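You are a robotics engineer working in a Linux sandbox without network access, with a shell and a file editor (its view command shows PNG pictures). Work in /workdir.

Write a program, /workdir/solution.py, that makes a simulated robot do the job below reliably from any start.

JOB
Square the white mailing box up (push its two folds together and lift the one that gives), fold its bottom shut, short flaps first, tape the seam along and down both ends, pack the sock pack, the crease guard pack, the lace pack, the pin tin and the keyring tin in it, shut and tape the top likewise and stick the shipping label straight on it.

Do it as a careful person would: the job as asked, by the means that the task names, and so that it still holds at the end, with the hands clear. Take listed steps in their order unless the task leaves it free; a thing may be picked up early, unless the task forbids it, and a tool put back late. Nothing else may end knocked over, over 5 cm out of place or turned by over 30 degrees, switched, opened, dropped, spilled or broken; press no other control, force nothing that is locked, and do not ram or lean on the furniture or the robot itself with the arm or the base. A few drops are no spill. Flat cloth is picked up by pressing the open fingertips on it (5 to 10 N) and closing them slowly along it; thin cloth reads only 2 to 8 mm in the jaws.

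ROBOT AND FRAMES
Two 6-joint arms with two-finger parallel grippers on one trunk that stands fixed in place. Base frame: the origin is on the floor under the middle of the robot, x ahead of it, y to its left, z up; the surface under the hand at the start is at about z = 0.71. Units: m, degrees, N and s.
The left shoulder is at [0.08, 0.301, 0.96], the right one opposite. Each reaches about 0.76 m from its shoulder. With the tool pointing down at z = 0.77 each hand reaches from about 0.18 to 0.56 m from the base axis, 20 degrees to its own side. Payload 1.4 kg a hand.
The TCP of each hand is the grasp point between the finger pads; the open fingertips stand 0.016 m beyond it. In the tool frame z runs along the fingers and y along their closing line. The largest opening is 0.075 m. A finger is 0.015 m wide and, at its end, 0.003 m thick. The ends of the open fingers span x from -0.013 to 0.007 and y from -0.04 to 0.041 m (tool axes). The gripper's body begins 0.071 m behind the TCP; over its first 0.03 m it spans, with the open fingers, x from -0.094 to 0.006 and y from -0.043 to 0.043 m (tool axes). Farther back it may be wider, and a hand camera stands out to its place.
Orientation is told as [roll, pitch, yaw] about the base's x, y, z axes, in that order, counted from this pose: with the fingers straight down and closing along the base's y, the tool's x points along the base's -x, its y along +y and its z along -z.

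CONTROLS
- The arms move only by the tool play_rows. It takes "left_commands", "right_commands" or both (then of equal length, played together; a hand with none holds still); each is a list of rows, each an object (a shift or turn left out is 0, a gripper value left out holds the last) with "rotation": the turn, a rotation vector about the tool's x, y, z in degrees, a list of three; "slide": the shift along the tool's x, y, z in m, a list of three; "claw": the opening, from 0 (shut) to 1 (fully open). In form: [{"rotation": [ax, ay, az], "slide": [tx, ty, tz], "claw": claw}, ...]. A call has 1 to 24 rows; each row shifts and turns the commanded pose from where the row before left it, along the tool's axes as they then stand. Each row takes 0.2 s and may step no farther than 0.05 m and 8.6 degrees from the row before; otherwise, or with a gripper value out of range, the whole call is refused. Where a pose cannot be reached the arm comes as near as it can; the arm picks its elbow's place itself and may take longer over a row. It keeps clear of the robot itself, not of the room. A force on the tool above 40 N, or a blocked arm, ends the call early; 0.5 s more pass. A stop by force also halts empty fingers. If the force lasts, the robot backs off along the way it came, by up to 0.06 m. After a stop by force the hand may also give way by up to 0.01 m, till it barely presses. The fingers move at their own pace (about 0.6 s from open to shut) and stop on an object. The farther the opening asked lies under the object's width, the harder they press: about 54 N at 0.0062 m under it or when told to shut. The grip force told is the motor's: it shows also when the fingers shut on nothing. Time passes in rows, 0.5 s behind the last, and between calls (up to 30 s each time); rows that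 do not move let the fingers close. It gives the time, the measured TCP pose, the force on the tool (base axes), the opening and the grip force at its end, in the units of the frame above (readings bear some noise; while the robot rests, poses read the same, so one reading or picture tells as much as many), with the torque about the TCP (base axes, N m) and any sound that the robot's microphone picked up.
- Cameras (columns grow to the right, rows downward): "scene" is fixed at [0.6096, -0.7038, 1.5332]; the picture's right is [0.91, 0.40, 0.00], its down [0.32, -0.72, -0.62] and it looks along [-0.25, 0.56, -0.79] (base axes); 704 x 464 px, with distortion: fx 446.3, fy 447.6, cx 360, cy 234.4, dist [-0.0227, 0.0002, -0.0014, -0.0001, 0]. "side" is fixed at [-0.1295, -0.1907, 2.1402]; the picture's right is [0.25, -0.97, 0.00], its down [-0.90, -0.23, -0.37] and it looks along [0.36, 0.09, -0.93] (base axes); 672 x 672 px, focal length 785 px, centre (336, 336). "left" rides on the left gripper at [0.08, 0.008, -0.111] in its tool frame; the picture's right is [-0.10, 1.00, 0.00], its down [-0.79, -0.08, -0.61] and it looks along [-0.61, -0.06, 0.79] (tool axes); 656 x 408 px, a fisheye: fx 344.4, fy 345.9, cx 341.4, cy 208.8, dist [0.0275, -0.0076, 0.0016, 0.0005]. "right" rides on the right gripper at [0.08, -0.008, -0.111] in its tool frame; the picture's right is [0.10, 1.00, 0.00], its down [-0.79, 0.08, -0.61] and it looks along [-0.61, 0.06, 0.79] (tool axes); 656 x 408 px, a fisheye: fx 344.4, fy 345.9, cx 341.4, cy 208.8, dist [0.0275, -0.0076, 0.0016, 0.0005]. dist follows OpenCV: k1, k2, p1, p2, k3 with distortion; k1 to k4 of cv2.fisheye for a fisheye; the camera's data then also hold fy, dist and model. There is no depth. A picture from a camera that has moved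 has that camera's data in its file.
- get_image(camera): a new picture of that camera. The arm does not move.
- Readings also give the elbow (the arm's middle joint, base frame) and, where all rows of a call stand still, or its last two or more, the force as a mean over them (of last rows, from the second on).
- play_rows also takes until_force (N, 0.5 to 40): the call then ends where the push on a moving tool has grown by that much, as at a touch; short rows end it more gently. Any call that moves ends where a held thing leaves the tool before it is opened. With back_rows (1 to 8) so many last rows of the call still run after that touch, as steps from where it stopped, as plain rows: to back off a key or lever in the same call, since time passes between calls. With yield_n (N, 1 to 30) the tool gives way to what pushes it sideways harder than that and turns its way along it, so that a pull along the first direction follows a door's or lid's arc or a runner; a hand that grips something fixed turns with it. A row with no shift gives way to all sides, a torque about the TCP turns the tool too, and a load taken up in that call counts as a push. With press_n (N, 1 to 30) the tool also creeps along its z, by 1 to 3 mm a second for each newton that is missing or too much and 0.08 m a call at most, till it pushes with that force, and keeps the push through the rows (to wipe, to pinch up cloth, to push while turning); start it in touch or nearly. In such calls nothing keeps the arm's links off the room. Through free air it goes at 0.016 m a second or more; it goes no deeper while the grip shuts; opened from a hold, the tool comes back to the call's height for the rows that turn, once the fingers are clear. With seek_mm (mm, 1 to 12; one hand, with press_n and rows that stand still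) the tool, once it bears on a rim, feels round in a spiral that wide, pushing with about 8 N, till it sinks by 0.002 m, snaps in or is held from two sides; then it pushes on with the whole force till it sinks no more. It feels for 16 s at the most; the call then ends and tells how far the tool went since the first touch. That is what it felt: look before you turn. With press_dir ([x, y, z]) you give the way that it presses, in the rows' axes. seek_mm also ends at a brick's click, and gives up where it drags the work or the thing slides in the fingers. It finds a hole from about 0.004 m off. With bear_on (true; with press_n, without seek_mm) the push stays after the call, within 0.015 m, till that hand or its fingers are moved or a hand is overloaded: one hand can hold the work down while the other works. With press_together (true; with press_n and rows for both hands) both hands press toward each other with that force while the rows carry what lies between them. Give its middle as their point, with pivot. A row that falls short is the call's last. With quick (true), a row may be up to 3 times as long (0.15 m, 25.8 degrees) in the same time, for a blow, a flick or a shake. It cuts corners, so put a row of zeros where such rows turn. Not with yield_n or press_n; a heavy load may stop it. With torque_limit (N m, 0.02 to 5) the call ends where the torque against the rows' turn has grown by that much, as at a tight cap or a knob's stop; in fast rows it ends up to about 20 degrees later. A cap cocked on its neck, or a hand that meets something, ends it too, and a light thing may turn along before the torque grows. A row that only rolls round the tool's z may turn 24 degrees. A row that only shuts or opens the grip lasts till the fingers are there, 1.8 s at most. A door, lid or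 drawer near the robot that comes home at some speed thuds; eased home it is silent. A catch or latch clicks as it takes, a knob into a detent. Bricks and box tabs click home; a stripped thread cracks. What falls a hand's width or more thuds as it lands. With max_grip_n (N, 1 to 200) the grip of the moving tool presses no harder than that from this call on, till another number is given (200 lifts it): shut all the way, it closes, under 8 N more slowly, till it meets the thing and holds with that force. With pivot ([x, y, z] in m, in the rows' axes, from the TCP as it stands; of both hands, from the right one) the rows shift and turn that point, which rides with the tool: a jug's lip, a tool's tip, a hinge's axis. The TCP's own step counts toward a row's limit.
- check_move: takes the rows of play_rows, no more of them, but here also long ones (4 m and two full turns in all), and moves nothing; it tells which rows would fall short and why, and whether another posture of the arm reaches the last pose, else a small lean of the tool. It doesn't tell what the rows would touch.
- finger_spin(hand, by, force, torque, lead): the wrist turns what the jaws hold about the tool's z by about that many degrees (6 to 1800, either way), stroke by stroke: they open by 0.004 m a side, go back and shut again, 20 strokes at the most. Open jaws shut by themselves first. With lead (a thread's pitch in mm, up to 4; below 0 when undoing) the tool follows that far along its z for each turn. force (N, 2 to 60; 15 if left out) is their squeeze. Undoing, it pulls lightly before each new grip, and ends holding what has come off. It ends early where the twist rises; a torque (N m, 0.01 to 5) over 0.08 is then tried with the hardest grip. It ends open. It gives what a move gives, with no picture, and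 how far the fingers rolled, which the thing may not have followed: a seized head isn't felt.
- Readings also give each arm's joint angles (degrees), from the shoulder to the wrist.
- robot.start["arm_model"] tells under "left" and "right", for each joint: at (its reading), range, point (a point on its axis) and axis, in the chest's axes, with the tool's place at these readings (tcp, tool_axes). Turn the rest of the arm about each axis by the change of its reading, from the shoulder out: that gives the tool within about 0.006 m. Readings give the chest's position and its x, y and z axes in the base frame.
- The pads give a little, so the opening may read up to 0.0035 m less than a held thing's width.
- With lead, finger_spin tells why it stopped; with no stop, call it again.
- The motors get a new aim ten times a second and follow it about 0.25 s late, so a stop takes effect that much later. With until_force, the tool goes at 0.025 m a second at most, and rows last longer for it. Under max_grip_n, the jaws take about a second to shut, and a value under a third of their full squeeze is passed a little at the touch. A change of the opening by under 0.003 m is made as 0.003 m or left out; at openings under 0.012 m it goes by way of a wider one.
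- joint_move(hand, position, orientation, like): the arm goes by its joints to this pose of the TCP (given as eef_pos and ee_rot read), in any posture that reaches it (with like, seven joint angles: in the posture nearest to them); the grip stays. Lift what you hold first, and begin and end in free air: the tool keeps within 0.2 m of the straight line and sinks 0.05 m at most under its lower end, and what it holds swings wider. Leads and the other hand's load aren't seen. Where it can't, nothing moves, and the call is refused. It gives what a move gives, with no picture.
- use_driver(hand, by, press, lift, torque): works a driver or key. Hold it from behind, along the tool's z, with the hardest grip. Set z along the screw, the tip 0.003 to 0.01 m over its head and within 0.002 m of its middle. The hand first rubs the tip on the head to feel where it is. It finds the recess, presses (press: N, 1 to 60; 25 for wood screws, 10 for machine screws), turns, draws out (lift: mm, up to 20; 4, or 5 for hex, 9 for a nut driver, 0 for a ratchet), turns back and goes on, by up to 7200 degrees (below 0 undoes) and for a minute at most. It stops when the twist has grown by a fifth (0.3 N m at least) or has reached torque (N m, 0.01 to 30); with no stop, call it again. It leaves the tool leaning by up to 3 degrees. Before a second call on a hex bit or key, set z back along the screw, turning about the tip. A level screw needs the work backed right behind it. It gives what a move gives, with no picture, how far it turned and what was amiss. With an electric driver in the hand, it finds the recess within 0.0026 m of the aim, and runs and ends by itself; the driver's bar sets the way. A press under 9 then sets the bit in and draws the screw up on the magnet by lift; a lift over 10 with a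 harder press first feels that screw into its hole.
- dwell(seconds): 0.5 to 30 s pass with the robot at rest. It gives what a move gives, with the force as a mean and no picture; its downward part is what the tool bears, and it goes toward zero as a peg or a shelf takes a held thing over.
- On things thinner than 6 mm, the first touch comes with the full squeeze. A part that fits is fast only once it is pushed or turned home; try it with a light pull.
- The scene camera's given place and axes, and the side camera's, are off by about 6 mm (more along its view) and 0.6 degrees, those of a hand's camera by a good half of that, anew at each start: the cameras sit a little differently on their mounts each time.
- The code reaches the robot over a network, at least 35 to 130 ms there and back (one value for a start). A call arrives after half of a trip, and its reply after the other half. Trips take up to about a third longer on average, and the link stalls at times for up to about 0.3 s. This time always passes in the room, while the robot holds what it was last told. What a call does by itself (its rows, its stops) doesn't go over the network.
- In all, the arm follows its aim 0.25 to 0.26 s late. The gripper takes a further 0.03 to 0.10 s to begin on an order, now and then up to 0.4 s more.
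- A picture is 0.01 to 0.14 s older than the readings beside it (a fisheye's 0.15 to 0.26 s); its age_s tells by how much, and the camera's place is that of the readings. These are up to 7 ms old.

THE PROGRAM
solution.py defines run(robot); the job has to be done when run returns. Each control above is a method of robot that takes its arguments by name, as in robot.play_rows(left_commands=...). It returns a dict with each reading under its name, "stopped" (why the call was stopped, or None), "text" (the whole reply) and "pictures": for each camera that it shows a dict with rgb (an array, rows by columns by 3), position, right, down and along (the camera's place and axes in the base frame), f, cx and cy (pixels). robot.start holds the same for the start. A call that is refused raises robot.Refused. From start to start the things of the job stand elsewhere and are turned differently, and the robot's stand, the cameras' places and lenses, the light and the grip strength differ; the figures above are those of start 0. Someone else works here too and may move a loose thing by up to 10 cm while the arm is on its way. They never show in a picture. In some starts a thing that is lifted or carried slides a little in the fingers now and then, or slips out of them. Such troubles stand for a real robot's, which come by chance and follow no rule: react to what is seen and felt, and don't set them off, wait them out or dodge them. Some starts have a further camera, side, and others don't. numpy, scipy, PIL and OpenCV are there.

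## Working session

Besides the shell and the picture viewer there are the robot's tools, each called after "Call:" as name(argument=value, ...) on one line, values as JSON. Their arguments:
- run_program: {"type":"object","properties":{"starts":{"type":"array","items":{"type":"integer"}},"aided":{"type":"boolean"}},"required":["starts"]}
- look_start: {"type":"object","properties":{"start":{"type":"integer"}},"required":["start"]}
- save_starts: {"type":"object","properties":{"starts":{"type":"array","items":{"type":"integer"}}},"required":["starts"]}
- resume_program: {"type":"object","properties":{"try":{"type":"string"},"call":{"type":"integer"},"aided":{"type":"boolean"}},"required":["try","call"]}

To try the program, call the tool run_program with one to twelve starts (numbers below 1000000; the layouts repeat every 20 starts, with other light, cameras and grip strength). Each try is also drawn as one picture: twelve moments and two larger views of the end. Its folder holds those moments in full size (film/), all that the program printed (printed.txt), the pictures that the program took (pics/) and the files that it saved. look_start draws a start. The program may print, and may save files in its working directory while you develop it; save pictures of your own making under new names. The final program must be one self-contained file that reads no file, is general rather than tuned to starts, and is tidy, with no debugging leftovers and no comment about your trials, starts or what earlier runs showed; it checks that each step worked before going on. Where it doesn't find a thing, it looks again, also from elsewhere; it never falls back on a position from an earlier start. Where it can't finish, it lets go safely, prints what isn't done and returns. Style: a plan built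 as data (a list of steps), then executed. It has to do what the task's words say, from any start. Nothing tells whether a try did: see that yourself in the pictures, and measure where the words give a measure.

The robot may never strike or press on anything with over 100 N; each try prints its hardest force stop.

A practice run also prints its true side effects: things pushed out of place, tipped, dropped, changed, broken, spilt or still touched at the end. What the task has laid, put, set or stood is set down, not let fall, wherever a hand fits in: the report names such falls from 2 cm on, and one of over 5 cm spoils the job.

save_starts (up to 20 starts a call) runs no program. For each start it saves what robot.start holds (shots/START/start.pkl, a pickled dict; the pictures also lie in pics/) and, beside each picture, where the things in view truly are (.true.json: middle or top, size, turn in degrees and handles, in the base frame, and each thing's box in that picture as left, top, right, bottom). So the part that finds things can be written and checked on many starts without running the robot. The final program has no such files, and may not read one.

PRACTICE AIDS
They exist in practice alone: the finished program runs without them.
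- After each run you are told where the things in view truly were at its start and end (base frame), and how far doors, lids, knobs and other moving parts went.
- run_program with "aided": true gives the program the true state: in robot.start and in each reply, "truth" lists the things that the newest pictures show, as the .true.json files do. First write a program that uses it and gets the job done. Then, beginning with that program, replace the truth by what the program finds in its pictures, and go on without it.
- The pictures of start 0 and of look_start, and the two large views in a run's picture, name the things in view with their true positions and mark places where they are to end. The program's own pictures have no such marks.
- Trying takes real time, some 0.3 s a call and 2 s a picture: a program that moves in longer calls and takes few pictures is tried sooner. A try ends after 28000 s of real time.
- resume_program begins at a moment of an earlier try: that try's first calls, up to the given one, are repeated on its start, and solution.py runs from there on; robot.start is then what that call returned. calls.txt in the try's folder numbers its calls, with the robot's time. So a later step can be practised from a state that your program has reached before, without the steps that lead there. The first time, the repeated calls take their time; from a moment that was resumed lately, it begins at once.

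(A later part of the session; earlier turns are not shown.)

```bash
cd /workdir; cat src/53_find.py src/54_shapes.py; cat dev/hooks.py; cat dev/full.py; cat tools/build.py tools/sh.sh
```

```text
# ---------------------------------------------------------------- finding things


def reach(x=0.0, y=0.0, z=0.0, turn_x=0.0, turn_y=0.0, turn_z=0.0, corner=0.0):
    return vec(x, y, z, turn_x, turn_y, turn_z, corner)


def refine(sights, thing, blocks, within, frame=None):
    thing = fit(sights, thing, blocks, MEDIUM, np.minimum(within, reach(0.02, 0.02, 0.015, 6, 6, 8, 10)), frame)
    return fit(sights, thing, blocks, FINE, np.minimum(within, reach(0.006, 0.006, 0.006, 2, 2, 2, 3)), frame, 100)


class Finding(NamedTuple):
    """A thing as some pictures show it, its score, the weight of all that is in view of it, and the doubt (0 to 1) that its place raises."""
    thing: Thing
    score: float
    weight: float
    doubt: float = 1.0

    @property
    def sure(self):
        return self.weight > 20 and self.score > np.interp(self.doubt, (0.5, 1), self.thing.least_quality) * self.weight


def judge(sights, thing, blocks, doubt=1.0):
    return Finding(thing, *Match(sights, thing, blocks, FINE).verdict(), doubt)


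def locate(sights, guesses, blocks, distance):
    """The best of some guesses, each fitted where it is and within a distance. The first guess and small shifts are favoured."""
    found, merits = [], []
    for rank, guess in enumerate(guesses):
        within = reach(distance, distance, turn_z=guess.turning, corner=12 * isinstance(guess, Box))
        rough = fit(sights, guess, blocks, COARSE, within, count=int(100 + 2500 * distance))
        starts = [rough, rough.at(rough.pose @ Pose(R=rz(90)))] if isinstance(guess, Item) and not guess.round else [rough]
        nearer = [fit(sights, start, blocks, COARSE, np.minimum(within, reach(0.04, 0.04, turn_z=20, corner=10)), count=80) for start in starts]
        for thing in (refine(sights, start, blocks, within) for start in (guess, *nearer)):
            doubt = min(np.linalg.norm(thing.pose.p - guesses[0].pose.p) / 0.03, 1)
            found.append(judge(sights, thing, blocks, doubt))
            merits.append((found[-1].score - 6 * doubt) * (1 - 0.1 * doubt - 0.1 * (rank > 0) - 0.02 * rank) * thing.likelihood(blocks))
    note('locate', *(round(one) for one in merits), verbose=1) #DEV
    return found[np.argmax(merits)]


def take_stock(sights):
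    """All things, each searched for on its side of the table or round its board."""
    things = {}

    def seek(name, shape, pose, distance):
        found = locate(sights, [shape.at(pose)], [], distance)
        note('stock', name, *found[1:3], verbose=1) #DEV
        if not found.sure:
            raise Failed(f'the {name} is not to be seen')
        things[name] = found.thing
        return vec(*found.thing.pose.p[:2], TABLE + BOARD)

    seek('box', Box(Pose(), FLAT), lying(0.38, -0.05, 90), 0.22)
    seek('leaflet', LEAFLET_SHAPE, Pose((0.56, 0, TABLE)), 0.22)
    middle = seek(BOARDS[0], board(0.25, 0.3), Pose((0.4, 0.33, TABLE + BOARD / 2)), 0.2)
    for name, goods in GOODS.items():
        seek(name, Item(goods), Pose(middle + goods.size[2] / 2 * Z), 0.12)
    middle = seek(BOARDS[1], board(0.29, 0.35), Pose((0.42, -0.45, TABLE + BOARD / 2)), 0.2)
    seek(GUN, GUN_SHAPE, Pose(middle + 0.029 * Z), 0.17)
    seek(FEEDER, FEEDER_SHAPE, Pose(middle + 0.075 * Z), 0.17)
    edge = np.median([things[name].points()[:, 0].min() for name in ('box', *BOARDS)]) - 0.03
    return {**things, 'table': TABLE_SHAPE.at(Pose((edge, 0, TABLE)))}


def survey_table(bench):
    sights = [Sight(view) for view in survey(bench.body)]
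    bench.things = take_stock(sights)
    survey_note(bench, sights) #DEV
    bench.homes = {name: thing.pose for name, thing in bench.things.items()}


def shares(sights, points, normals, blocks, picture):
    """For each group of points on a face, the highest mean that any sight's `picture` has there; -1 if none has them well in view."""
    best = np.full(len(points), -1.0)
    for sight in sights:
        pixels = sight.view.project(points)
        seen = (sample(sight.view.free, pixels) > 0.9) & sight.shows(points.reshape(-1, 3), blocks).reshape(points.shape[:2])
        mean = np.sum(sample(picture(sight), pixels) * seen, axis=1) / np.maximum(seen.sum(axis=1), 1)
        facing = dot(unit(sight.view.pose.p - points[:, 0]), normals)
        best = np.maximum(best, np.where((seen.mean(axis=1) > 0.6) & (facing > 0.25), mean, -1))
    return best


def tape_along(sights, box, blocks):
    """How much tape shows at the places of SEAM, which runs on down both ends."""
    spots = triple(np.clip(SEAM, -END, END)[:, None], np.linspace(-0.01, 0.01, 5), DECK - np.maximum(np.abs(SEAM[:, None]) - END, 0))
    normals = np.where(np.abs(SEAM[:, None]) < END, Z, times(np.sign(SEAM), box.pose.axis(0)))
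    return shares(sights, box.pose(spots * 1.02), normals, blocks + box.blocks(), lambda sight: sight.tint('orange'))


def fit_flaps(sights, box, blocks):
    """The box with the angles of its upper flaps. A hidden flap stays as it is thought to be."""
    for side in LONG_SIDES + SHORT_SIDES:
        thought = best = box.flaps[side, 1]
        for shrink, angles in (MEDIUM, lambda: np.r_[thought, -24:103:6]), (FINE, lambda: best + np.arange(-4, 5, 2)):
            best = max(angles(), key=lambda angle: Match(sights, box.folded([side], angle), blocks, shrink).verdict()[0] - 0.12 * abs(angle - thought))
        box = box.folded([side], float(best))
    return box


def read_box(sights, found, blocks):
    """The box with its flaps, which are shut if tape lies on the seam, and then its place once more."""
    box = found.thing
    if box.pose.R[2, 2] > 0.7:
        shut = box.folded(SHORT_SIDES + LONG_SIDES, 90.0)
        taped = box.flaps[FAR, 1] > 40 and np.sum(tape_along(sights, shut, blocks)[np.abs(SEAM) < END] > 0.7) > 8
        box = shut if taped else fit_flaps(sights, box, blocks)
    return judge(sights, refine(sights, box, blocks, reach(0.008, 0.008, 0.004 * (len(sights) > 1), turn_z=3, corner=4)), blocks, found.doubt)


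def look_into_box(bench, shift=0):
    return look_over(bench, bench.box.pose(patch(LENGTH, WIDTH) - 0.03 * Z), {'left': (160 - shift, 90 - abs(shift) / 2)})


def look_toward(bench, name, shift):
    """Pictures of a thing's supposed place, from the usual directions or from some degrees beside them."""
    thing = bench.things[name]
    if name == 'box':
        azimuth, elevations = (112, (32, 38)) if thing.is_shut() else (125, (40, 58))
        directions = {hand: (SIDE[hand] * (azimuth + shift), above + shift / 2) for hand, above in zip(HANDS, elevations) if not bench.loads[hand]}
        return look_over(bench, thing.points(), directions)
    if name in GOODS and is_packed(name, bench):
        return look_into_box(bench, shift)
    hand = 'left' if thing.pose.p[1] > (-0.12 if name in GOODS else 0.12) else 'right'
    return look_over(bench, thing.points(), {hand: (SIDE[hand] * (165 - shift), 66)})


def overview(bench):
    """Pictures of the whole table, as far as the hands can take them."""
    sights, table = [], bench.things['table'].pose
    for hand, y in ('right', -0.45), ('right', -0.1), ('left', 0.35), ('left', 0.05):
        with suppress(Failed):
            bench.retire([OTHER[hand]])
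            sights += look_over(bench, table(patch(0.36, 0.36) + (0.16, y, 0)), {hand: (160 * SIDE[hand], 75)})
    with suppress(Failed):
        sights += look_into_box(bench)
    return sights + glance(bench, ['scene'])


def find(bench, name, tipped=False):
    """Look at a thing where it is thought to be; failing that, search the table and look from another side. Gives the last pictures."""
    for shift in 0, 20, -20:
        thought, blocks, found = bench.things[name], bench.obstacles(name), None
        guesses = thought.tippings() if tipped else thought.guesses()
        with suppress(Failed):
            sights = look_toward(bench, name, shift)
            found = locate(sights, guesses, blocks, 0.11)
            found = read_box(sights, found, blocks) if name == 'box' else found
            found_note(bench, name, sights, found) #DEV
        if found and found.sure:
            bench.things[name] = found.thing
            if thought.pose.gap(found.thing.pose)[0] < 0.06 or shift < 0:
                return sights
        elif shift >= 0:
            seeds = [guess.at(Pose((0.38, y, guess.pose.p[2]), guess.pose.R)) for guess in guesses for y in (0, 0.38, -0.38)]
            sights = overview(bench)
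            found = locate(sights, seeds, blocks, 0.24)
            found_note(bench, name, sights, found, 'wide') #DEV
            bench.things[name] = found.thing if found.sure else thought
    raise Failed(f'the {name} is not to be found')


def confirm(bench, name):
    """With the hands at the ready, make sure that a thing is still in its place."""
    bench.body.stay(HANDS, rest=1)
    sights, thought, blocks = glance(bench), bench.things[name], bench.obstacles(name)
    found = locate(sights, [thought], blocks, 0.11)
    shift = np.linalg.norm(found.thing.pose.p - thought.pose.p)
    twist = abs(wrap(heading(found.thing.pose.axis(0)) - heading(thought.pose.axis(0)), 180))
    confirm_note(bench, name, sights, found) #DEV
    if found.sure and max(shift / 0.01, twist / 5) > 1 + bench.attempt / 3:
        bench.things[name] = found.thing
        raise Failed(f'the {name} has been moved')
    if not found.sure and found.weight > 60 and bench.attempt == 0:
        raise Failed(f'the {name} is not where it was')


def look_at_grip(bench):
    """See with both cameras how the gun has slid and turned between the pads."""
    hand = bench.holder(GUN)
    bench.keep_hold(hand)
    body, load, other = bench.body, bench.loads[hand], OTHER[hand]
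    gun = GUN_SHAPE.at(body.pose(hand) @ load.grip.inverse())
    sights = look_over(bench, gun.points(), {other: (105 * SIDE[other], 30)}, GUN) + glance(bench, [hand], GUN)
    gun, blocks, within = gun.at(body.pose(hand) @ load.grip.inverse()), bench.obstacles(), reach(0.025, z=0.025, turn_y=30)
    found = judge(sights, refine(sights, fit(sights, gun, blocks, COARSE, within, body.pose(hand)), blocks, within, body.pose(hand)), blocks)
    grip_note(bench, hand, sights, gun, found) #DEV
    if found.sure:
        bench.load(hand, load._replace(grip=found.thing.pose.inverse() @ body.pose(hand)))


def look_at_box(bench, tipped=False):
    """Find the box and the bare stretches of its upper seam. A hidden place stays as it is thought to be."""
    sights = find(bench, 'box', tipped)
    box = bench.box
    if box.pose.R[2, 2] > 0.7 and box.is_shut():
        tape = tape_along(sights, box, bench.obstacles('box'))
        note('tape', ''.join('?' if t < 0 else str(int(t * 9.9)) for t in tape[::-1])) #DEV
        bench.box = box.with_bare(np.where(tape < 0, box.bare, np.convolve((0 <= tape) & (tape < 0.4), np.ones(3), 'same') == 3))


def look_at_gun(bench):
    if not bench.holder(GUN):
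        find(bench, GUN)


def look_at_item(name, bench):
    if bench.holder(name):
        put_item_back(bench)
    find(bench, name)


def look_at_feeder(bench):
    """The label is not in the hand if the feeder still shows it."""
    spots = bench.things[FEEDER].pose(patch(0.06, 0.05) + 0.015 * X)
    pale = shares(glance(bench), spots[None], Z, [], lambda sight: sight.tint('pale'))[0]
    note('feeder', pale) #DEV
    if pale > 0.5:
        bench.load('right', None)


def look_at_label(bench):
    """The label is on the box if its print shows there."""
    if not bench.holder('label'):
        sights = find(bench, 'box')
        spots = (bench.box.pose @ LABEL_PLACE)(patch(LABEL_LENGTH, 0.04, 40) - 0.008 * Y + 0.002 * Z)
        ink = shares(sights, spots[None], Z, [], lambda sight: np.float32(cv2.morphologyEx(sight.rgb[..., 0], cv2.MORPH_BLACKHAT, np.ones((7, 7))) > 0.15))[0]
        note('print', ink) #DEV
        bench.labelled = ink > 0.03


def board(length, width):
    return Thing([Block(Pose(), (length, width, BOARD))], [outline(length, width) + BOARD / 2 * Z], brown=patch(length, width, 8) + BOARD / 2 * Z)


SHEET = Pose(R=ry(-58)) @ Pose(0.15 * X)
LEAFLET_SHAPE = Thing([Block(SHEET @ Pose(-0.05 * Z), (0.3, 0.42, 0.1))], [SHEET(outline(0.3, 0.42))], 10, pale=SHEET(patch(0.3, 0.42, 8)))
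TABLE_SHAPE = Thing([block_between((0, -1, -0.1), (1, 1, 0))])

# ================= DEV ONLY
import os,sys,pickle,time,glob,json,traceback
np.set_printoptions(precision=3,suppress=True,linewidth=200)
_G=globals()
class _P(pickle.Pickler):
    def persistent_id(s,o):
        if isinstance(o,type) and _G.get(o.__name__) is o and o.__module__==_P.__module__: return o.__name__
        if type(o) is np.ndarray and o.nbytes>60000:
            import zlib; f='/workdir/state/blobs/%x_%d.npy'%(zlib.crc32(o.tobytes()),o.nbytes)
            if not os.path.exists(f): np.save(f,o)
            return f
class _U(pickle.Unpickler):
    def persistent_load(s,n): return np.load(n) if n[0]=='/' else _G[n]
def pdump(o,f):
    with open(f,'wb') as h: _P(h).dump(o)
def pload(f):
    with open(f,'rb') as h: return _U(h).load()
class Spy:
    def __init__(s,robot):
        s.r=robot; s.start=robot.start; s.Refused=robot.Refused; s.last=robot.start; s.truth={}; s.n=0; s.note(robot.start); s.body=None; s.extra={}
        s.log='/workdir/state/%d_%d.log'%(time.time(),os.getpid())
    def __reduce__(s): return (dict,())
    def note(s,r):
        for t in r.get('truth') or []: s.truth[t['name'].replace('white mailing ','')]=dict(t,when=r.get('time',s.last['time'] if hasattr(s,'last') else 0))
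    def __getattr__(s,name):
        f=getattr(s.r,name)
        def g(**kw):
            r=f(**kw); s.note(r); s.n+=1
            if 'time' in r:
                s.last=r
                if s.body is not None: s.dump()
            ex={k:v for k,v in r.items() if not(k.endswith(('_eef_pos','_ee_rot','_ft_force','_ft_torque','_width','_grip_force','_joint angles','_elbow','_mean force')) or k in('stopped','text','time','truth','pictures','chest position','chest axes','taken') or 'allow a turn' in k or (k,str(v))==('heard','rip') or k in('stops so far','head pan, tilt'))}
            if ex or r.get('stopped'): print('  !!',s.n,r.get('time'),name,ex,r.get('stopped'))
            return r
        return g
    def dump(s):
        import io
        b=io.BytesIO(); _P(b).dump((s.body,s.extra)); r=s.last
        with open(s.log,'ab') as h: pickle.dump((np.r_[r['left_eef_pos'],r['right_eef_pos']],r['time'],s.n,b.getvalue()),h)
def load_state(spy):
    import io
    best=None; here=np.r_[spy.start['left_eef_pos'],spy.start['right_eef_pos']]
    for f in sorted(glob.glob('/workdir/state/*.log'))[::-1][:60]:
        with open(f,'rb') as h:
            while True:
                try: p,t,n,b=pickle.load(h)
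                except Exception: break
                d=np.abs(p-here).max()+abs(t-spy.start['time'])*1e-3
                if best is None or d<=best[0]-(0 if best[3]==f else 1e-9): best=(d,n,b,f)
        if best and best[0]<3e-4: break
    if best is None or best[0]>0.008: body,extra,n=pload(glob.glob('/workdir/state/*_t64.pkl')[0])[0],{},41; assert abs(spy.start['time']-64)<1,best and best[0]
    else: body,extra=_U(io.BytesIO(best[2])).load(); n=best[1]
    body.sounds=[]; body.robot=spy; spy.n=n; spy.body=body; spy.extra=extra
    for a in body.arms.values(): a.read(spy.start)
    print('== RESUMED',n); return body,extra
def crop(v,c,half=60,s=5,g=0.7,step=10):
    x0,y0=int(c[0]-half),int(c[1]-half)
    M=np.array([[s,0,-x0*s],[0,s,-y0*s]],float)
    im=cv2.warpAffine(cv2.cvtColor(v.rgb,cv2.COLOR_RGB2BGR),M,(2*half*s,2*half*s),flags=cv2.INTER_CUBIC); im=(255*(im/255.)**g).astype(np.uint8)
    for k in range(-(-x0//step)*step,x0+2*half,step): cv2.line(im,((k-x0)*s,0),((k-x0)*s,6),(0,255,255)); k%(2*step) or cv2.putText(im,str(k),((k-x0)*s-12,18),0,0.4,(0,255,255))
    for k in range(-(-y0//step)*step,y0+2*half,step): cv2.line(im,(0,(k-y0)*s),(6,(k-y0)*s),(0,255,255)); k%(2*step) or cv2.putText(im,str(k),(8,(k-y0)*s+4),0,0.4,(0,255,255))
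    return im,(lambda p:tuple(np.round((np.array(p)-[x0,y0])*s).astype(int).tolist()))
def tri(obs):
    A=np.zeros((3,3));b=np.zeros(3)
    for v,px in obs:
        r=v.pose.R@v.bearings(np.array(px,float)); P=np.eye(3)-np.outer(r,r); A+=P; b+=P@v.pose.p
    p=np.linalg.solve(A,b); return p,[np.linalg.norm(v.project(p)-px).round(1) for v,px in obs]
SIDES={'left':(1,0),'right':(-1,0),'front':(0,-1),'back':(0,1)}
def truth_box(T,guess=None,say=True):
    T={k:t for k,t in T.items()}; obs=[]; box=Box(Pose())
    for n in sorted((n for n in ('box right wall','box left wall','box back wall') if n in T),key=lambda n:T[n].get('when',0)): box.corner=T[n]['now'] if 'back' in n else 180-T[n]['now']
    if guess is not None: box.flaps=dict(guess.flaps)
    for n,sd in SIDES.items():
        k='box' if n=='front' else f'box {n} wall'
        if k in T: obs.append((box.wall(sd)[0](CARD/2*Y),T[k]['centre'],T[k].get('when',0)))
        for e,en in ((-1,'bottom'),(1,'top')):
            k=f'box {n} {en} flap'
            if k in T: box.flaps[sd,e]=T[k]['now']; obs.append((box.flap(sd,e)((0,0,FLAP/2)),T[k]['centre'],T[k].get('when',0)))
    newest=max(o[2] for o in obs); obs=[o for o in obs if o[2]>newest-1.5]; assert len(obs)>2
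    a,b=(np.array(v) for v in list(zip(*obs))[:2]); r,rs=Rotation.align_vectors(b-b.mean(0),a-a.mean(0)); R=r.as_matrix()
    box.pose=Pose(b.mean(0)-R@a.mean(0),R)
    if say: print('   box',box.pose.p,'u',R[:,0].round(2),'w',R[:,2].round(2),'yaw %.1f corner %.1f'%(heading(R[:,0]),box.corner),'fit mm %.1f/%d'%(np.abs(box.pose(a)-b).max()*1000,len(a)),*[e+':'+','.join('%.0f'%box.flaps[sd,k] for sd in SIDES.values()) for e,k in(('B',-1),('T',1))])
    return box

DEV={}
_print=print
def print(*a,**k):
    if 'spy' in DEV and 'file' not in k and not DEV.get('v'):
        for f in 'log.txt','notes.txt':
            with open(f,'a') as h: _print(*a,file=h)
    else: _print(*a,**k)
def fmt(a):
    if isinstance(a,(float,np.floating)): return '%.4g'%a
    return str(a)
def note(*a,look=0,cams=('scene',),verbose=0):
    if 'spy' in DEV: print(DEV['spy'].n,*map(fmt,a),file=open('notes.txt','a'))
    if 'spy' not in DEV or verbose>DEV.get('v',0) or a[0] in('posture','clamp','packing') and a[-1]>0: return
    print('   ',*map(fmt,a),flush=True)
    if look: glance(DEV['bench'])
def contacts(tag): pass
def begin(bench,aim):
    DEV['aim']=aim
    if 'spy' in DEV: mark(bench.body,aim.replace(' ','_')+'#%d'%bench.attempt)
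def mark(body,tag): body.robot.dump(); print('== MARK',tag,'call',body.robot.n,'time',body.robot.last['time'],'cpu %.0f'%time.process_time(),flush=True)
def true_thing(name,T,belief=None):
    """what the truth says, in the program's terms"""
    flat=lambda t,turn_by:Pose(t['centre'],rz(t['yaw']+turn_by))
    if name=='box':
        b=truth_box(T,say=False); sx=np.sign(b.pose.R[1,0]); sz=belief.top_end if belief else 1; sy=sx*sz
        o=Box(b.pose@Pose(R=np.diag([sx,sy,sz])),90+sz*(b.corner-90)); o.top_end=sz; names={v:k for k,v in SIDES.items()}
        for (side,end) in o.flaps:
            k=((int(sx*side[0]),int(sy*side[1])),int(sz*end))
            o.flaps[side,end]=b.flaps[k] if 'box %s %s flap'%(names[k[0]],'top' if k[1]>0 else 'bottom') in T or not belief else belief.flaps[side,end]
        return o.upright()
    if name==GUN: return GUN_SHAPE.at(flat(T['red tape gun'],0)@Pose((.0366,.0099,0)))
    if name==FEEDER: return FEEDER_SHAPE.at(flat(T['shipping label'],90) if 'shipping label' in T and abs(T['shipping label']['centre'][2]-.791)<.003 else flat(T['label feeder'],90)@Pose((-.026,0,.038)))
    if name in GOODS:
        return Item(GOODS[name],60<T[name].get('tilt',0)<120 and not GOODS[name].round).at(flat(T[name],0))
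    if name in BOARDS:
        t=T['prize board' if name==BOARDS[0] else 'tan work board']; return board(*t['size'][:2]).at(flat(t,0))
    foot=flat(T['mailing box leaflet'],90)@Pose((-.103,0,-.133))
    if name=='leaflet': return LEAFLET_SHAPE.at(foot)
    return TABLE_SHAPE.at(Pose((foot.p[0]-.34,0,TABLE)))
ALL=lambda:('box',GUN,FEEDER,*GOODS,*BOARDS,'leaflet','table')
def brief(name,t):
    s='%s %.3f %.3f %.3f yaw %.1f'%(name,*t.pose.p,heading(t.pose.axis(0)))
    if name=='box': s+=' cor %.0f top %s '%(t.corner,t.top.round(1))+' '.join(','.join('%.0f'%t.flaps[sd,e] for sd in SHORT_SIDES+LONG_SIDES) for e in(1,-1))
    return s
def record(kind,name,bench,sights,true,found=None):
    meta=[{k:v for k,v in vars(w.view).items() if k not in('rgb','free')} for w in sights]; DEV['looks']=DEV.get('looks',-1)+1
    with open('looks.log','ab') as h: _P(h).dump(dict(kind=kind,name=name,aim=DEV.get('aim'),views=meta,things=dict(bench.things),loads=dict(bench.loads),arms=bench.body.arms,true=true,found=found,T=dict(DEV['spy'].truth),time=DEV['spy'].last['time'],hold=bench.gun_hold))
def seen(name,belief,T=None):
    try: return true_thing(name,T or DEV['spy'].truth,belief)
    except Exception as e: return None
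def error(name,t,true):
    if true is None: return ''
    d=(t.pose.p-true.pose.p)*1000; yaw=0 if getattr(t,'round',0) else wrap(heading(t.pose.axis(0))-heading(true.pose.axis(0)),360 if name in(GUN,FEEDER) else 180)
    s='err %.0f %.0f %.0f %.1f'%(*d,yaw); bad=np.linalg.norm(d)>8 or abs(yaw)>4
    if name=='box':
        fl=np.array([t.flaps[sd,1]-true.flaps[sd,1] for sd in SHORT_SIDES+LONG_SIDES]); s+=' cor %.0f fl %s'%(t.corner-true.corner,','.join('%.0f'%f for f in fl)); bad|=np.abs(fl).max()>10 or abs(t.corner-true.corner)>4 or t.top@true.top<.9
    return s+' BAD'*bool(bad)
def survey_note(bench,sights):
    if 'spy' not in DEV: return
    true={n:seen(n,None) for n in ALL()}; record('survey',None,bench,sights,true)
    e={n:error(n,t,true[n]) for n,t in bench.things.items() if n not in('table','leaflet')}; note('survey',*[n+' '+x for n,x in e.items() if 'BAD' in x]); note(str(e),verbose=1)
def found_note(bench,name,sights,found,kind='find'):
    if 'spy' not in DEV: return
    true=seen(name,found.thing); record(kind,name,bench,sights,true,found.thing)
    note(kind,'#%d'%DEV['looks'],brief(name,found.thing),'q %.2f w %.0f'%(found.score/max(found.weight,1),found.weight),error(name,found.thing,true))
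def confirm_note(bench,name,sights,found):
    if 'spy' not in DEV: return
    true=seen(name,bench.things[name]); record('confirm',name,bench,sights,true,found.thing); gap=np.linalg.norm(found.thing.pose.p-bench.things[name].pose.p)*1000
    e=error(name,bench.things[name],true); note('confirm','#%d'%DEV['looks'],name,'shift %.0f'%gap,'%.0f/%.0f'%found[1:3],'belief',e,verbose='BAD' not in e and gap<8)
def true_gun(T,gun):
    t=T.get('red tape gun')
    if t and 'handles' in t:
        c,h=gun.inverse()(np.array([t['centre'],t['handles'][0]])); return (c-(-.0366,-.0099,0))*1000,-angle_of(c[0]-h[0],c[2]-h[2]),angle_of(c[0]-h[0],c[1]-h[1])-angle_of(.0934,.0171)
def grip_note(bench,hand,sights,gun,found):
    if 'spy' not in DEV: return
    T=DEV['spy'].truth; record('grip',hand,bench,sights,None,found.thing); a,b=true_gun(T,gun.pose),true_gun(T,found.thing.pose); f=lambda x:'%.0f %.0f %.0f p %.1f s %.1f'%(*x[0],*x[1:]) if x else ''
    note('grip','#%d'%DEV['looks'],hand,bench.gun_hold,'q %.2f w %.0f'%(found.score/max(found.weight,1),found.weight),'moved %.0f mm %.0f deg'%tuple(np.array(gun.pose.gap(found.thing.pose))*(1000,1)),'| was',f(a),'| left',f(b))
_look=Body.look
def _counted(s,name):
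    v=_look(s,name); v.index=DEV['pics']=DEV.get('pics',-1)+1; v.state={h:(a.goal.copy(),a.width) for h,a in s.arms.items()}; return v
Body.look=_counted
def play_plan(robot,first=None,last=None):
    spy=Spy(robot); aims=[st.aim for st in PLAN]; index=lambda t:next(i for i,a in enumerate(aims) if t in a)
    if robot.start['time']>0.5: body,extra=load_state(spy); bench=extra['bench']; i0=index(first) if first else extra['step']
    else: body=spy.body=Body(spy); bench=spy.extra['bench']=Bench(body); i0=0
    DEV.update(spy=spy,bench=bench,aim='')
    for i in range(i0,index(last)+1 if last else len(PLAN)):
        spy.extra['step']=i
        try: achieve(bench,PLAN[i])
        except Failed as e: _print('STOPPED',e); mark(body,'stopped'); return
    if not last: clear_hands(bench)
    t=spy.truth.get('shipping label')
    if t and bench.labelled: b=true_thing('box',spy.truth,bench.box); note('label',((b.pose.inverse()(t['centre'])-DECK*Z)*1000).round(),wrap(t['yaw']-heading(b.pose.axis(0))+90,180),t['tilt'])
    mark(body,'end'); print('.\n'*0,end='')
def offline(run_dir,call):
    import io
    t=float([l for l in open(run_dir+'/calls.txt') if l.split()[0]==str(call)][0].split()[1])
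    for f in sorted(glob.glob('/workdir/state/*.log'))[::-1]:
        with open(f,'rb') as h:
            while True:
                try: p,tt,n,b=pickle.load(h)
                except Exception: break
                if abs(n-call)<90 and abs(tt-t)<0.051: return _U(io.BytesIO(b)).load()[1]['bench']
def run(robot): play_plan(robot)
import sys,glob
parts=[open(f).read() for f in sorted(glob.glob('/workdir/src/*.py'))]
for f in sys.argv[1:]: parts.append(open('/workdir/dev/'+f).read())
open('/workdir/solution.py','w').write(''.join(parts)); compile(''.join(parts),'s','exec')
#!/bin/bash
# short log
/workdir/tools/lg.sh $1 "${2:-.}" 220 | sed -e 's/ cor 9[0-9] top \[[^]]*\]//; s/ cor 8[0-9] top \[[^]]*\]//; s/ 0,0,0,0 q/ q/; s/ 90,90,90,90 q/ q/; s/ fl -\?0,-\?0,-\?0,-\?0//; s/ time [0-9.]*//; s/play_rows {.heard.: //; s/} None//; s/ call / c/' | grep -v "^grip\|^!! .* 'snap'$\|^find #[0-9]* tape gun.*err -\?[0-5] -\?[0-5] -\?[0-5] -\?[01]\.[0-9]$"
```

```bash
cd /workdir; cat src/60_box.py src/62_flaps.py
```

```text
# ---------------------------------------------------------------- turning the box over

CLAMP_FORCE, CLAMP_WIDTH, FIRM_LEAN = 8.0, 0.04, 15.0


class Carry:
    """The way of the box, just above the table, between fingertips on its short walls.

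    It comes down `tilted` on an edge, and from there it twists between the fingertips to its goal while the wrists stay up."""

    def __init__(self, bench, tilted, goal, most_lean=FIRM_LEAN):
        start, self.most_lean = bench.box.pose, most_lean
        distance, angle = start.gap(tilted)
        self.share = np.r_[0, 0, np.linspace(0, 1, 4 * int(max(angle / 9, distance / 0.03, 1)) + 1), 1, 1, 1]
        steps = [bench.box.resting(step.p, step.R) for step in map(partial(start.toward, tilted), self.share[:-2])] + [goal] * 2
        self.poses = stacked(steps)
        self.poses.p[2:-3, 2] += 0.012
        self.inward, self.paths, self.margin = {}, {}, 1.0
        for hand in HANDS:
            self.plan(bench, hand, np.clip(start.R[2].round() + tilted.R[2].round(), -1, 1))

    def plan(self, bench, hand, up):
        """The fingertips bear high up on the wall. They carry weight only while they stand nearly square to it."""
        poses, share = self.poses, self.share
        end = np.sign(poses[0].axis(0)[1]) * SIDE[hand]
        inward = self.inward[hand] = -end * poses.axis(0)
        spots = poses((end * (LENGTH / 2 + CARD), 0.05 * up[1], 0))
        spots[[0, -1]] -= 0.018 * inward[[0, -1]]
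        frames = poses.R.copy()
        frames[-2:] = turn(0.7 * poses[-3].gap(poses[-1])[1] * cross(Z, inward[-1])) @ frames[-3]
        blocks, own = bench.obstacles('box'), bench.box.at(Pose()).blocks()

        def tools(rows, at=slice(None)):
            spin, first, bulge, last = rows.T[..., None]
            lean = first + (last - first) * share[at] + 4 * bulge * share[at] * (1 - share[at])
            R = frames[at] @ rx(spin) @ ry(np.clip(lean, -self.most_lean, self.most_lean) - 90 * end)
            rise = up[2] * (0.039 - (CLAMP_WIDTH / 2 + 0.003) * np.abs(sin(spin)) - 0.008 * np.abs(cos(spin)))
            return touching(spots[at] + times(rise, poses[at].axis(2)), inward[at], R, CLAMP_WIDTH)

        def score(rows, at=np.r_[0, 1, 4:len(share) - 4:4, -3, -2, -1]):
            q = bench.body.arms[hand].roughly(tools(rows, at))
            balls = bench.balls(hand, q, CLAMP_WIDTH)
            margins = joint_margin(q) / 8, balls.clear_of(blocks) / 0.015, balls.without_tips().seen_from(poses[at]).clear_of(own) / 0.008
            slant = np.maximum(np.abs(rows[:, 1:]).max(axis=1) - FIRM_LEAN, 0)
            return np.minimum(np.min(margins, axis=(0, 2)), 1) - np.abs(np.diff(q, axis=1)).max(axis=(1, 2)) / 300 - slant / 15

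        span = vec(180, self.most_lean, 8, self.most_lean)
        best, margin = search(score, -span, span, count=200)
        note('clamp', hand, best.round(), margin) #DEV
        self.paths[hand], self.margin = tools(best[None])[0], min(self.margin, margin)

    def run(self, bench):
        if self.margin < -0.6 - (self.most_lean - FIRM_LEAN) / 15:
            raise Failed('the hands cannot clamp the box where it is')
        body = bench.body

        def tools(at):
            return {hand: path[at] for hand, path in self.paths.items()}

        def pushes(at, force, lift):
            return {hand: force * inward[at] + lift * Z for hand, inward in self.inward.items()}

        bench.travel(tools(0), claw=CLAMP_WIDTH)
        confirm(bench, 'box')
        body.settle(HANDS)
        body.move(tools(1), step=0.007)
        body.move(tools(1), pushes(1, CLAMP_FORCE, 0.55), rest=2)
        body.must(body.follow(tools(slice(2, -2)), pushes(slice(2, -2), CLAMP_FORCE, 0.55), rest=1))
        body.move(tools(-2), pushes(-2, CLAMP_FORCE / 2, -1), step=0.007)
        body.withdraw(pushes(-1, -0.018, 0))
        bench.box = bench.box.at(self.poses[-1]).upright()


def work_spot(bench, box):
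    """Where the box stands best when it is this way up, as the pose of its footprint."""
    edge, leaflet = bench.things['table'].pose.p[0], bench.things['leaflet'].pose.p[0]
    left, right = (bench.things[name].points()[:, 1] for name in BOARDS)
    x = min(max(0.365, edge + 0.105), leaflet - (0.15 if box.top[0] > 0.7 else 0.11))
    on_its_head = box.top[2] < -0.7
    y = np.clip(np.clip(0, right.max() + 0.135, left.min() - 0.135), -0.075 if on_its_head else -0.045, 0.01)
    return Pose((x, y, TABLE), rz(90 + 2.5 * on_its_head + heading(vec(x - 0.06, y)) / 3))


def can_be_led(box):
    return box.pose.R[2, 2] > 0.7 and all(abs(box.flaps[side, 1]) < 15 for side in SHORT_SIDES + LONG_SIDES)


def box_is_placed(bench):
    """Before a step is tried again, the box has to stand more exactly."""
    box, slack = bench.box, 0.6 if bench.attempt else 1
    if can_be_led(box):
        return is_near(box.pose, work_spot(bench, box), 0.02 * slack, 6 * slack) and abs(box.corner - 90) < 6
    return is_near(box.pose, work_spot(bench, box), 0.026 * slack, 8 * slack)


def lead_box(bench, goal):
    """Pinch both upper short flaps, and so bring the open box to its goal and back into square."""
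    body, box = bench.body, bench.box
    steps = [box.pose, *straight(box.pose, goal, 0.012, 3, least=5)]
    boxes = [box.at(step).sheared(corner) for step, corner in zip(steps, np.linspace(box.corner, 90 + (90 - box.corner) / 5, len(steps)))]
    paths = {}
    for hand, side in zip(HANDS, SHORT_SIDES):
        edges = stacked([state.flap(side, 1) @ Pose((FLAP - 0.008) * Z) for state in boxes])
        way = edges[[0, 0, -1, -1]].shifted(times(vec(0.035, 0, 0, 0.035), Z))
        axes = bench.posture(hand, lambda axes: way @ Pose(R=axes), [boxes[0], boxes[-1]], axes_from(-Z, -side[0] * X), (60, 0, 0), 0.04)
        paths[hand] = edges @ Pose(R=axes)
    starts, ends = ({hand: path[at] for hand, path in paths.items()} for at in (0, -1))
    bench.travel({hand: start.shifted(0.035 * Z) for hand, start in starts.items()}, claw=0.045)
    confirm(bench, 'box')
    body.move(starts, step=0.012)
    body.grip(HANDS, 0, 30)
    body.move({hand: start.shifted(0.012 * Z) for hand, start in starts.items()}, step=0.006)
    body.must(body.follow({hand: path.shifted(0.012 * Z) for hand, path in paths.items()}, rest=2))
    body.insist(ends)
    body.move({hand: body.goal(hand).shifted(-0.012 * Z) for hand in HANDS}, step=0.005, rest=1)
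    body.move(ends, step=0.005)
    body.grip(HANDS, 0.03)
    body.move({hand: end.shifted(0.035 * Z) for hand, end in ends.items()}, step=0.015)
    bench.box = boxes[-1].sheared(90.0)


def shift_box(bench):
    spot, start = work_spot(bench, bench.box), bench.box.pose
    goal = bench.box.resting(spot.p, spot.R @ rz(-heading(start.axis(0))) @ start.R)
    if can_be_led(bench.box):
        lead_box(bench, goal)
    elif bench.box.top[2] > 0.7 and flaps_are_past(SHORT_SIDES, 50, bench):
        press_seam(bench, HANDS, 0.11, 9)
        draw_along(bench, goal, 9)
    else:
        Carry(bench, goal, goal, 30).run(bench)


def roll_box(bench):
    """Tip the box over by a quarter turn, away from the robot; or first shift it, if the hands have no room for that."""
    start = bench.box.pose
    rolled = rx(90) @ rz(-heading(start.axis(0))) @ start.R
    depth = WIDTH / 2 + CARD if abs(rolled[2, 2]) > 0.7 else HEIGHT / 2 + FLAP

    def carry_to(aside):
        spot = work_spot(bench, bench.box.at(Pose(R=rz(90) @ rolled))) @ Pose(0.018 * aside * X, rz(-5 * aside))
        goal = bench.box.resting(spot.p, spot.R @ rolled)
        return Carry(bench, goal.turned(turn(-(8 if goal.p[2] > start.p[2] else 20) * spot.axis(0)), spot(depth * Y)), goal)

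    carry = carry_to(0)
    if carry.margin > 0.1:
        carry.run(bench)
    elif box_is_placed(bench):
        max(carry, carry_to(1), carry_to(-1), key=lambda way: way.margin).run(bench)
    else:
        shift_box(bench)


# ---------------------------------------------------------------- folding the flaps

FLAP_SET, OVER_BEND, TUCK = 0.61, 153.0, 50.0
SWEEP_GAP, SWEEP_RISE = 0.015, 0.032
SEAM_WIDTH, SEAM_FORCE = 0.046, 13.0


def leaning(toward, angle, camera):
    """Tool axes of a hand that points down and leans toward a side, with its camera on a given side."""
    return axes_from(-Z * cos(angle) - unit(toward) * sin(angle), camera)


def between(first, last, step):
    return np.linspace(first, last, int(np.max(np.abs(np.subtract(last, first))) / step) + 2)


class Sweep(NamedTuple):
    """Shut fingertips that follow an upper flap round its crease, `aside` from the flap's middle and `late` degrees after the other hand."""
    box: Box
    side: tuple
    axes: np.ndarray
    aside: np.ndarray = 0 * Z
    late: float = 0.0

    def inward(self, angles):
        return -self.box.flap(self.side, 1, angles).axis(1)

    def poses(self, angles, gap=0.0):
        spot = self.box.flap(self.side, 1, angles)(triple(0, CARD / 2 + gap, 0.068)) + self.aside
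        return touching(spot, self.inward(angles), self.axes)

    def reached(self, tool):
        angles = np.arange(-90.0, 170.0)
        return angles[np.argmin(np.linalg.norm(self.poses(angles)(TIP) - tool(TIP), axis=-1))]


def sweep_flaps(body, sweeps, limits, force):
    """Push flaps, one for each hand, to their limits, evenly so that the light box stays where it is.

    A hand that lags gets more force and no farther aim, since its fingertips would slide down to the crease."""
    aims = {hand: sweep.box.flaps[sweep.side, 1] for hand, sweep in sweeps.items()}
    starts, forces = dict(aims), dict.fromkeys(sweeps, force)
    body.move({hand: sweep.poses(aims[hand]) for hand, sweep in sweeps.items()}, step=0.008)
    for _ in range(36):
        reached = {hand: sweep.reached(body.pose(hand)) for hand, sweep in sweeps.items()}
        note('sweep', *aims.values(), '|', *reached.values(), '|', *forces.values(), verbose=1) #DEV
        behind = min((angle - starts[hand] + sweeps[hand].late for hand, angle in reached.items() if angle < limits[hand] - 4), default=None)
        if behind is None:
            return
        paths, pushes = {}, {}
        for hand, sweep in sweeps.items():
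            forces[hand] = np.clip(forces[hand] + np.clip((aims[hand] - reached[hand] - 2) / 5, -1, 1), force / 2, 2.2 * force)
            done = behind - sweep.late
            angles = np.linspace(aims[hand], np.clip(starts[hand] + done + (10 if done < 55 else 22), aims[hand], limits[hand]), 4)[1:]
            paths[hand], aims[hand] = sweep.poses(angles), angles[-1]
            pushes[hand] = times(forces[hand] * np.clip((angles - starts[hand]) / 15, 0, 1), sweep.inward(angles))
        body.must(body.follow(paths, pushes))
    raise Failed('a flap is jammed')


def crease_flaps(bench, sweeps, limits, force):
    """Fold two opposite flaps in, hold them until their creases take a set, and let them spring back."""
    body = bench.body
    starts = {hand: sweep.poses(bench.box.flaps[sweep.side, 1], SWEEP_GAP) for hand, sweep in sweeps.items()}
    bench.travel({hand: start.shifted(SWEEP_RISE * Z) for hand, start in starts.items()}, claw=0)
    confirm(bench, 'box')
    body.settle(HANDS, 0.003)
    body.move(starts, step=0.012)
    sweep_flaps(body, sweeps, limits, force)
    body.call('dwell', seconds=10)
    clear = {hand: FLAP_SET * limit - 10 for hand, limit in limits.items()}
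    body.follow({hand: sweep.poses(between(limits[hand], clear[hand], 10), 0.004) for hand, sweep in sweeps.items()})
    body.move({hand: sweep.poses(clear[hand], 0.02) for hand, sweep in sweeps.items()})
    for hand, sweep in sweeps.items():
        bench.box = bench.box.folded([sweep.side], FLAP_SET * (limits[hand] - 3))


def fold_short_flaps(right_limit, bench):
    """Bent far enough into the box, a short flap comes back to lie flat."""
    outward = {hand: SIDE[hand] * bench.box.pose.axis(0) for hand in HANDS}
    sweeps = {hand: Sweep(bench.box, side, leaning(outward[hand], 30, outward[hand])) for hand, side in zip(HANDS, SHORT_SIDES)}
    crease_flaps(bench, sweeps, {'left': OVER_BEND, 'right': right_limit}, 3.5)


def fold_long_flaps(bench):
    """Where the far flap is ahead, it first presses the short flaps flat, on whose edges the near one would jam."""
    box, along, toward = bench.box, bench.box.pose.axis(0), bench.box.pose.axis(1)
    ahead = box.flaps[FAR, 1] - box.flaps[NEAR, 1] > 15
    sweeps = {'left': Sweep(box, NEAR, leaning(along + 0.6 * toward, 36, along), -0.02 * along, ahead * (60 - box.flaps[FAR, 1])),
              'right': Sweep(box, FAR, leaning(-along - 0.1 * toward, 42, -along), -0.02 * along)}
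    progress, hovering = vec(0, 0, 30, 60, 90, 120), vec(1, 0, 0, 0, 0, 0)
    angles = {hand: np.minimum(box.flaps[sweep.side, 1] + np.maximum(progress - sweep.late, 0), 88) for hand, sweep in sweeps.items()}
    boxes = [box.folded([NEAR], near).folded([FAR], far) for near, far in zip(angles['left'], angles['right'])]

    def way(hand, axes):
        return sweeps[hand]._replace(axes=axes).poses(angles[hand], SWEEP_GAP * hovering).shifted(times(SWEEP_RISE * hovering, Z))

    for hand in 'right', 'left':
        other = OTHER[hand]
        others = bench.balls(other, bench.body.arms[other].roughly(way(other, sweeps[other].axes)), 0)
        sweeps[hand] = sweeps[hand]._replace(axes=bench.posture(hand, partial(way, hand), boxes, sweeps[hand].axes, (25, 15, 40), others=others))
    crease_flaps(bench, sweeps, dict.fromkeys(HANDS, 88.0), 6.0)


def pinched(box, angles, axes):
    """The left hand's pose on the left corner of the far flap; `axes` count from the flap's."""
    return box.flap(FAR, 1, angles) @ Pose((0.022 - LENGTH / 2, 0, FLAP - 0.016), axes)


def tuck_far_flap(bench):
    """Turn the far flap over the right short one, which the right hand holds flat; from then on it keeps that flap down.

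    A push with one hand would send the box away, so the left hand pinches the flap and turns it."""
    body, box = bench.body, bench.box
    angles, outward = np.linspace(0, TUCK, 4), -box.pose.axis(0)
    boxes = [box.folded([FAR], angle) for angle in angles]
    axes = bench.posture('left', partial(pinched, box, angles), boxes, axes_from(vec(sin(42), 0, -cos(42)), -X), (20, 0, 0), 0.01)
    short, grip = Sweep(box, RIGHT, leaning(outward, 30, outward), 0.025 * box.pose.axis(1)), pinched(box, 0.0, axes)
    bench.travel({'left': grip @ Pose(-0.045 * Z), 'right': short.poses(box.flaps[RIGHT, 1], 0.025)}, claw={'left': 0.03, 'right': 0})
    confirm(bench, 'box')
    body.settle(['left'])
    body.move({'left': grip}, step=0.012)
    body.grip(['left'], 0)
    sweep_flaps(body, {'right': short}, {'right': 98.0}, 3.5)
    body.must(body.follow({'left': pinched(box, between(0, TUCK, 4), axes)}, {'left': -3 * Z}, rest=2))
    body.call('dwell', seconds=8)
    body.follow({'left': pinched(box, between(TUCK, FLAP_SET * TUCK, 5), axes)})
    body.grip(['left'], 0.02)
    body.move({'right': short.poses(90.0, 0.05), 'left': body.goal('left') @ Pose(-0.05 * Z)}, step=0.012)
    bench.box = box.folded([RIGHT], 86.0).folded([FAR], FLAP_SET * TUCK)


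def press_seam(bench, hands, along, force):
    """With a finger on either side of the seam, each hand presses the flaps shut this far toward its end of the box."""
    body, box = bench.body, bench.box
    outward = {hand: SIDE[hand] * box.pose.axis(0) for hand in hands}

    def above(height):
        return {hand: touching(box.pose((DECK + height) * Z) + along * out, -Z, leaning(out, 14, out)) for hand, out in outward.items()}

    bench.travel(above(0.07), claw=0.066)
    confirm(bench, 'box')
    body.settle(hands)
    body.move(above(0.04), step=0.01)
    body.move(above(0.022), dict.fromkeys(hands, -force / 2 * Z), step=0.005, claw=SEAM_WIDTH)
    body.move(above(0), dict.fromkeys(hands, -force * Z), step=0.005, rest=2)


def flaps_are_past(sides, angle, bench):
    return all(bench.box.flaps[side, 1] > angle for side in sides)
```

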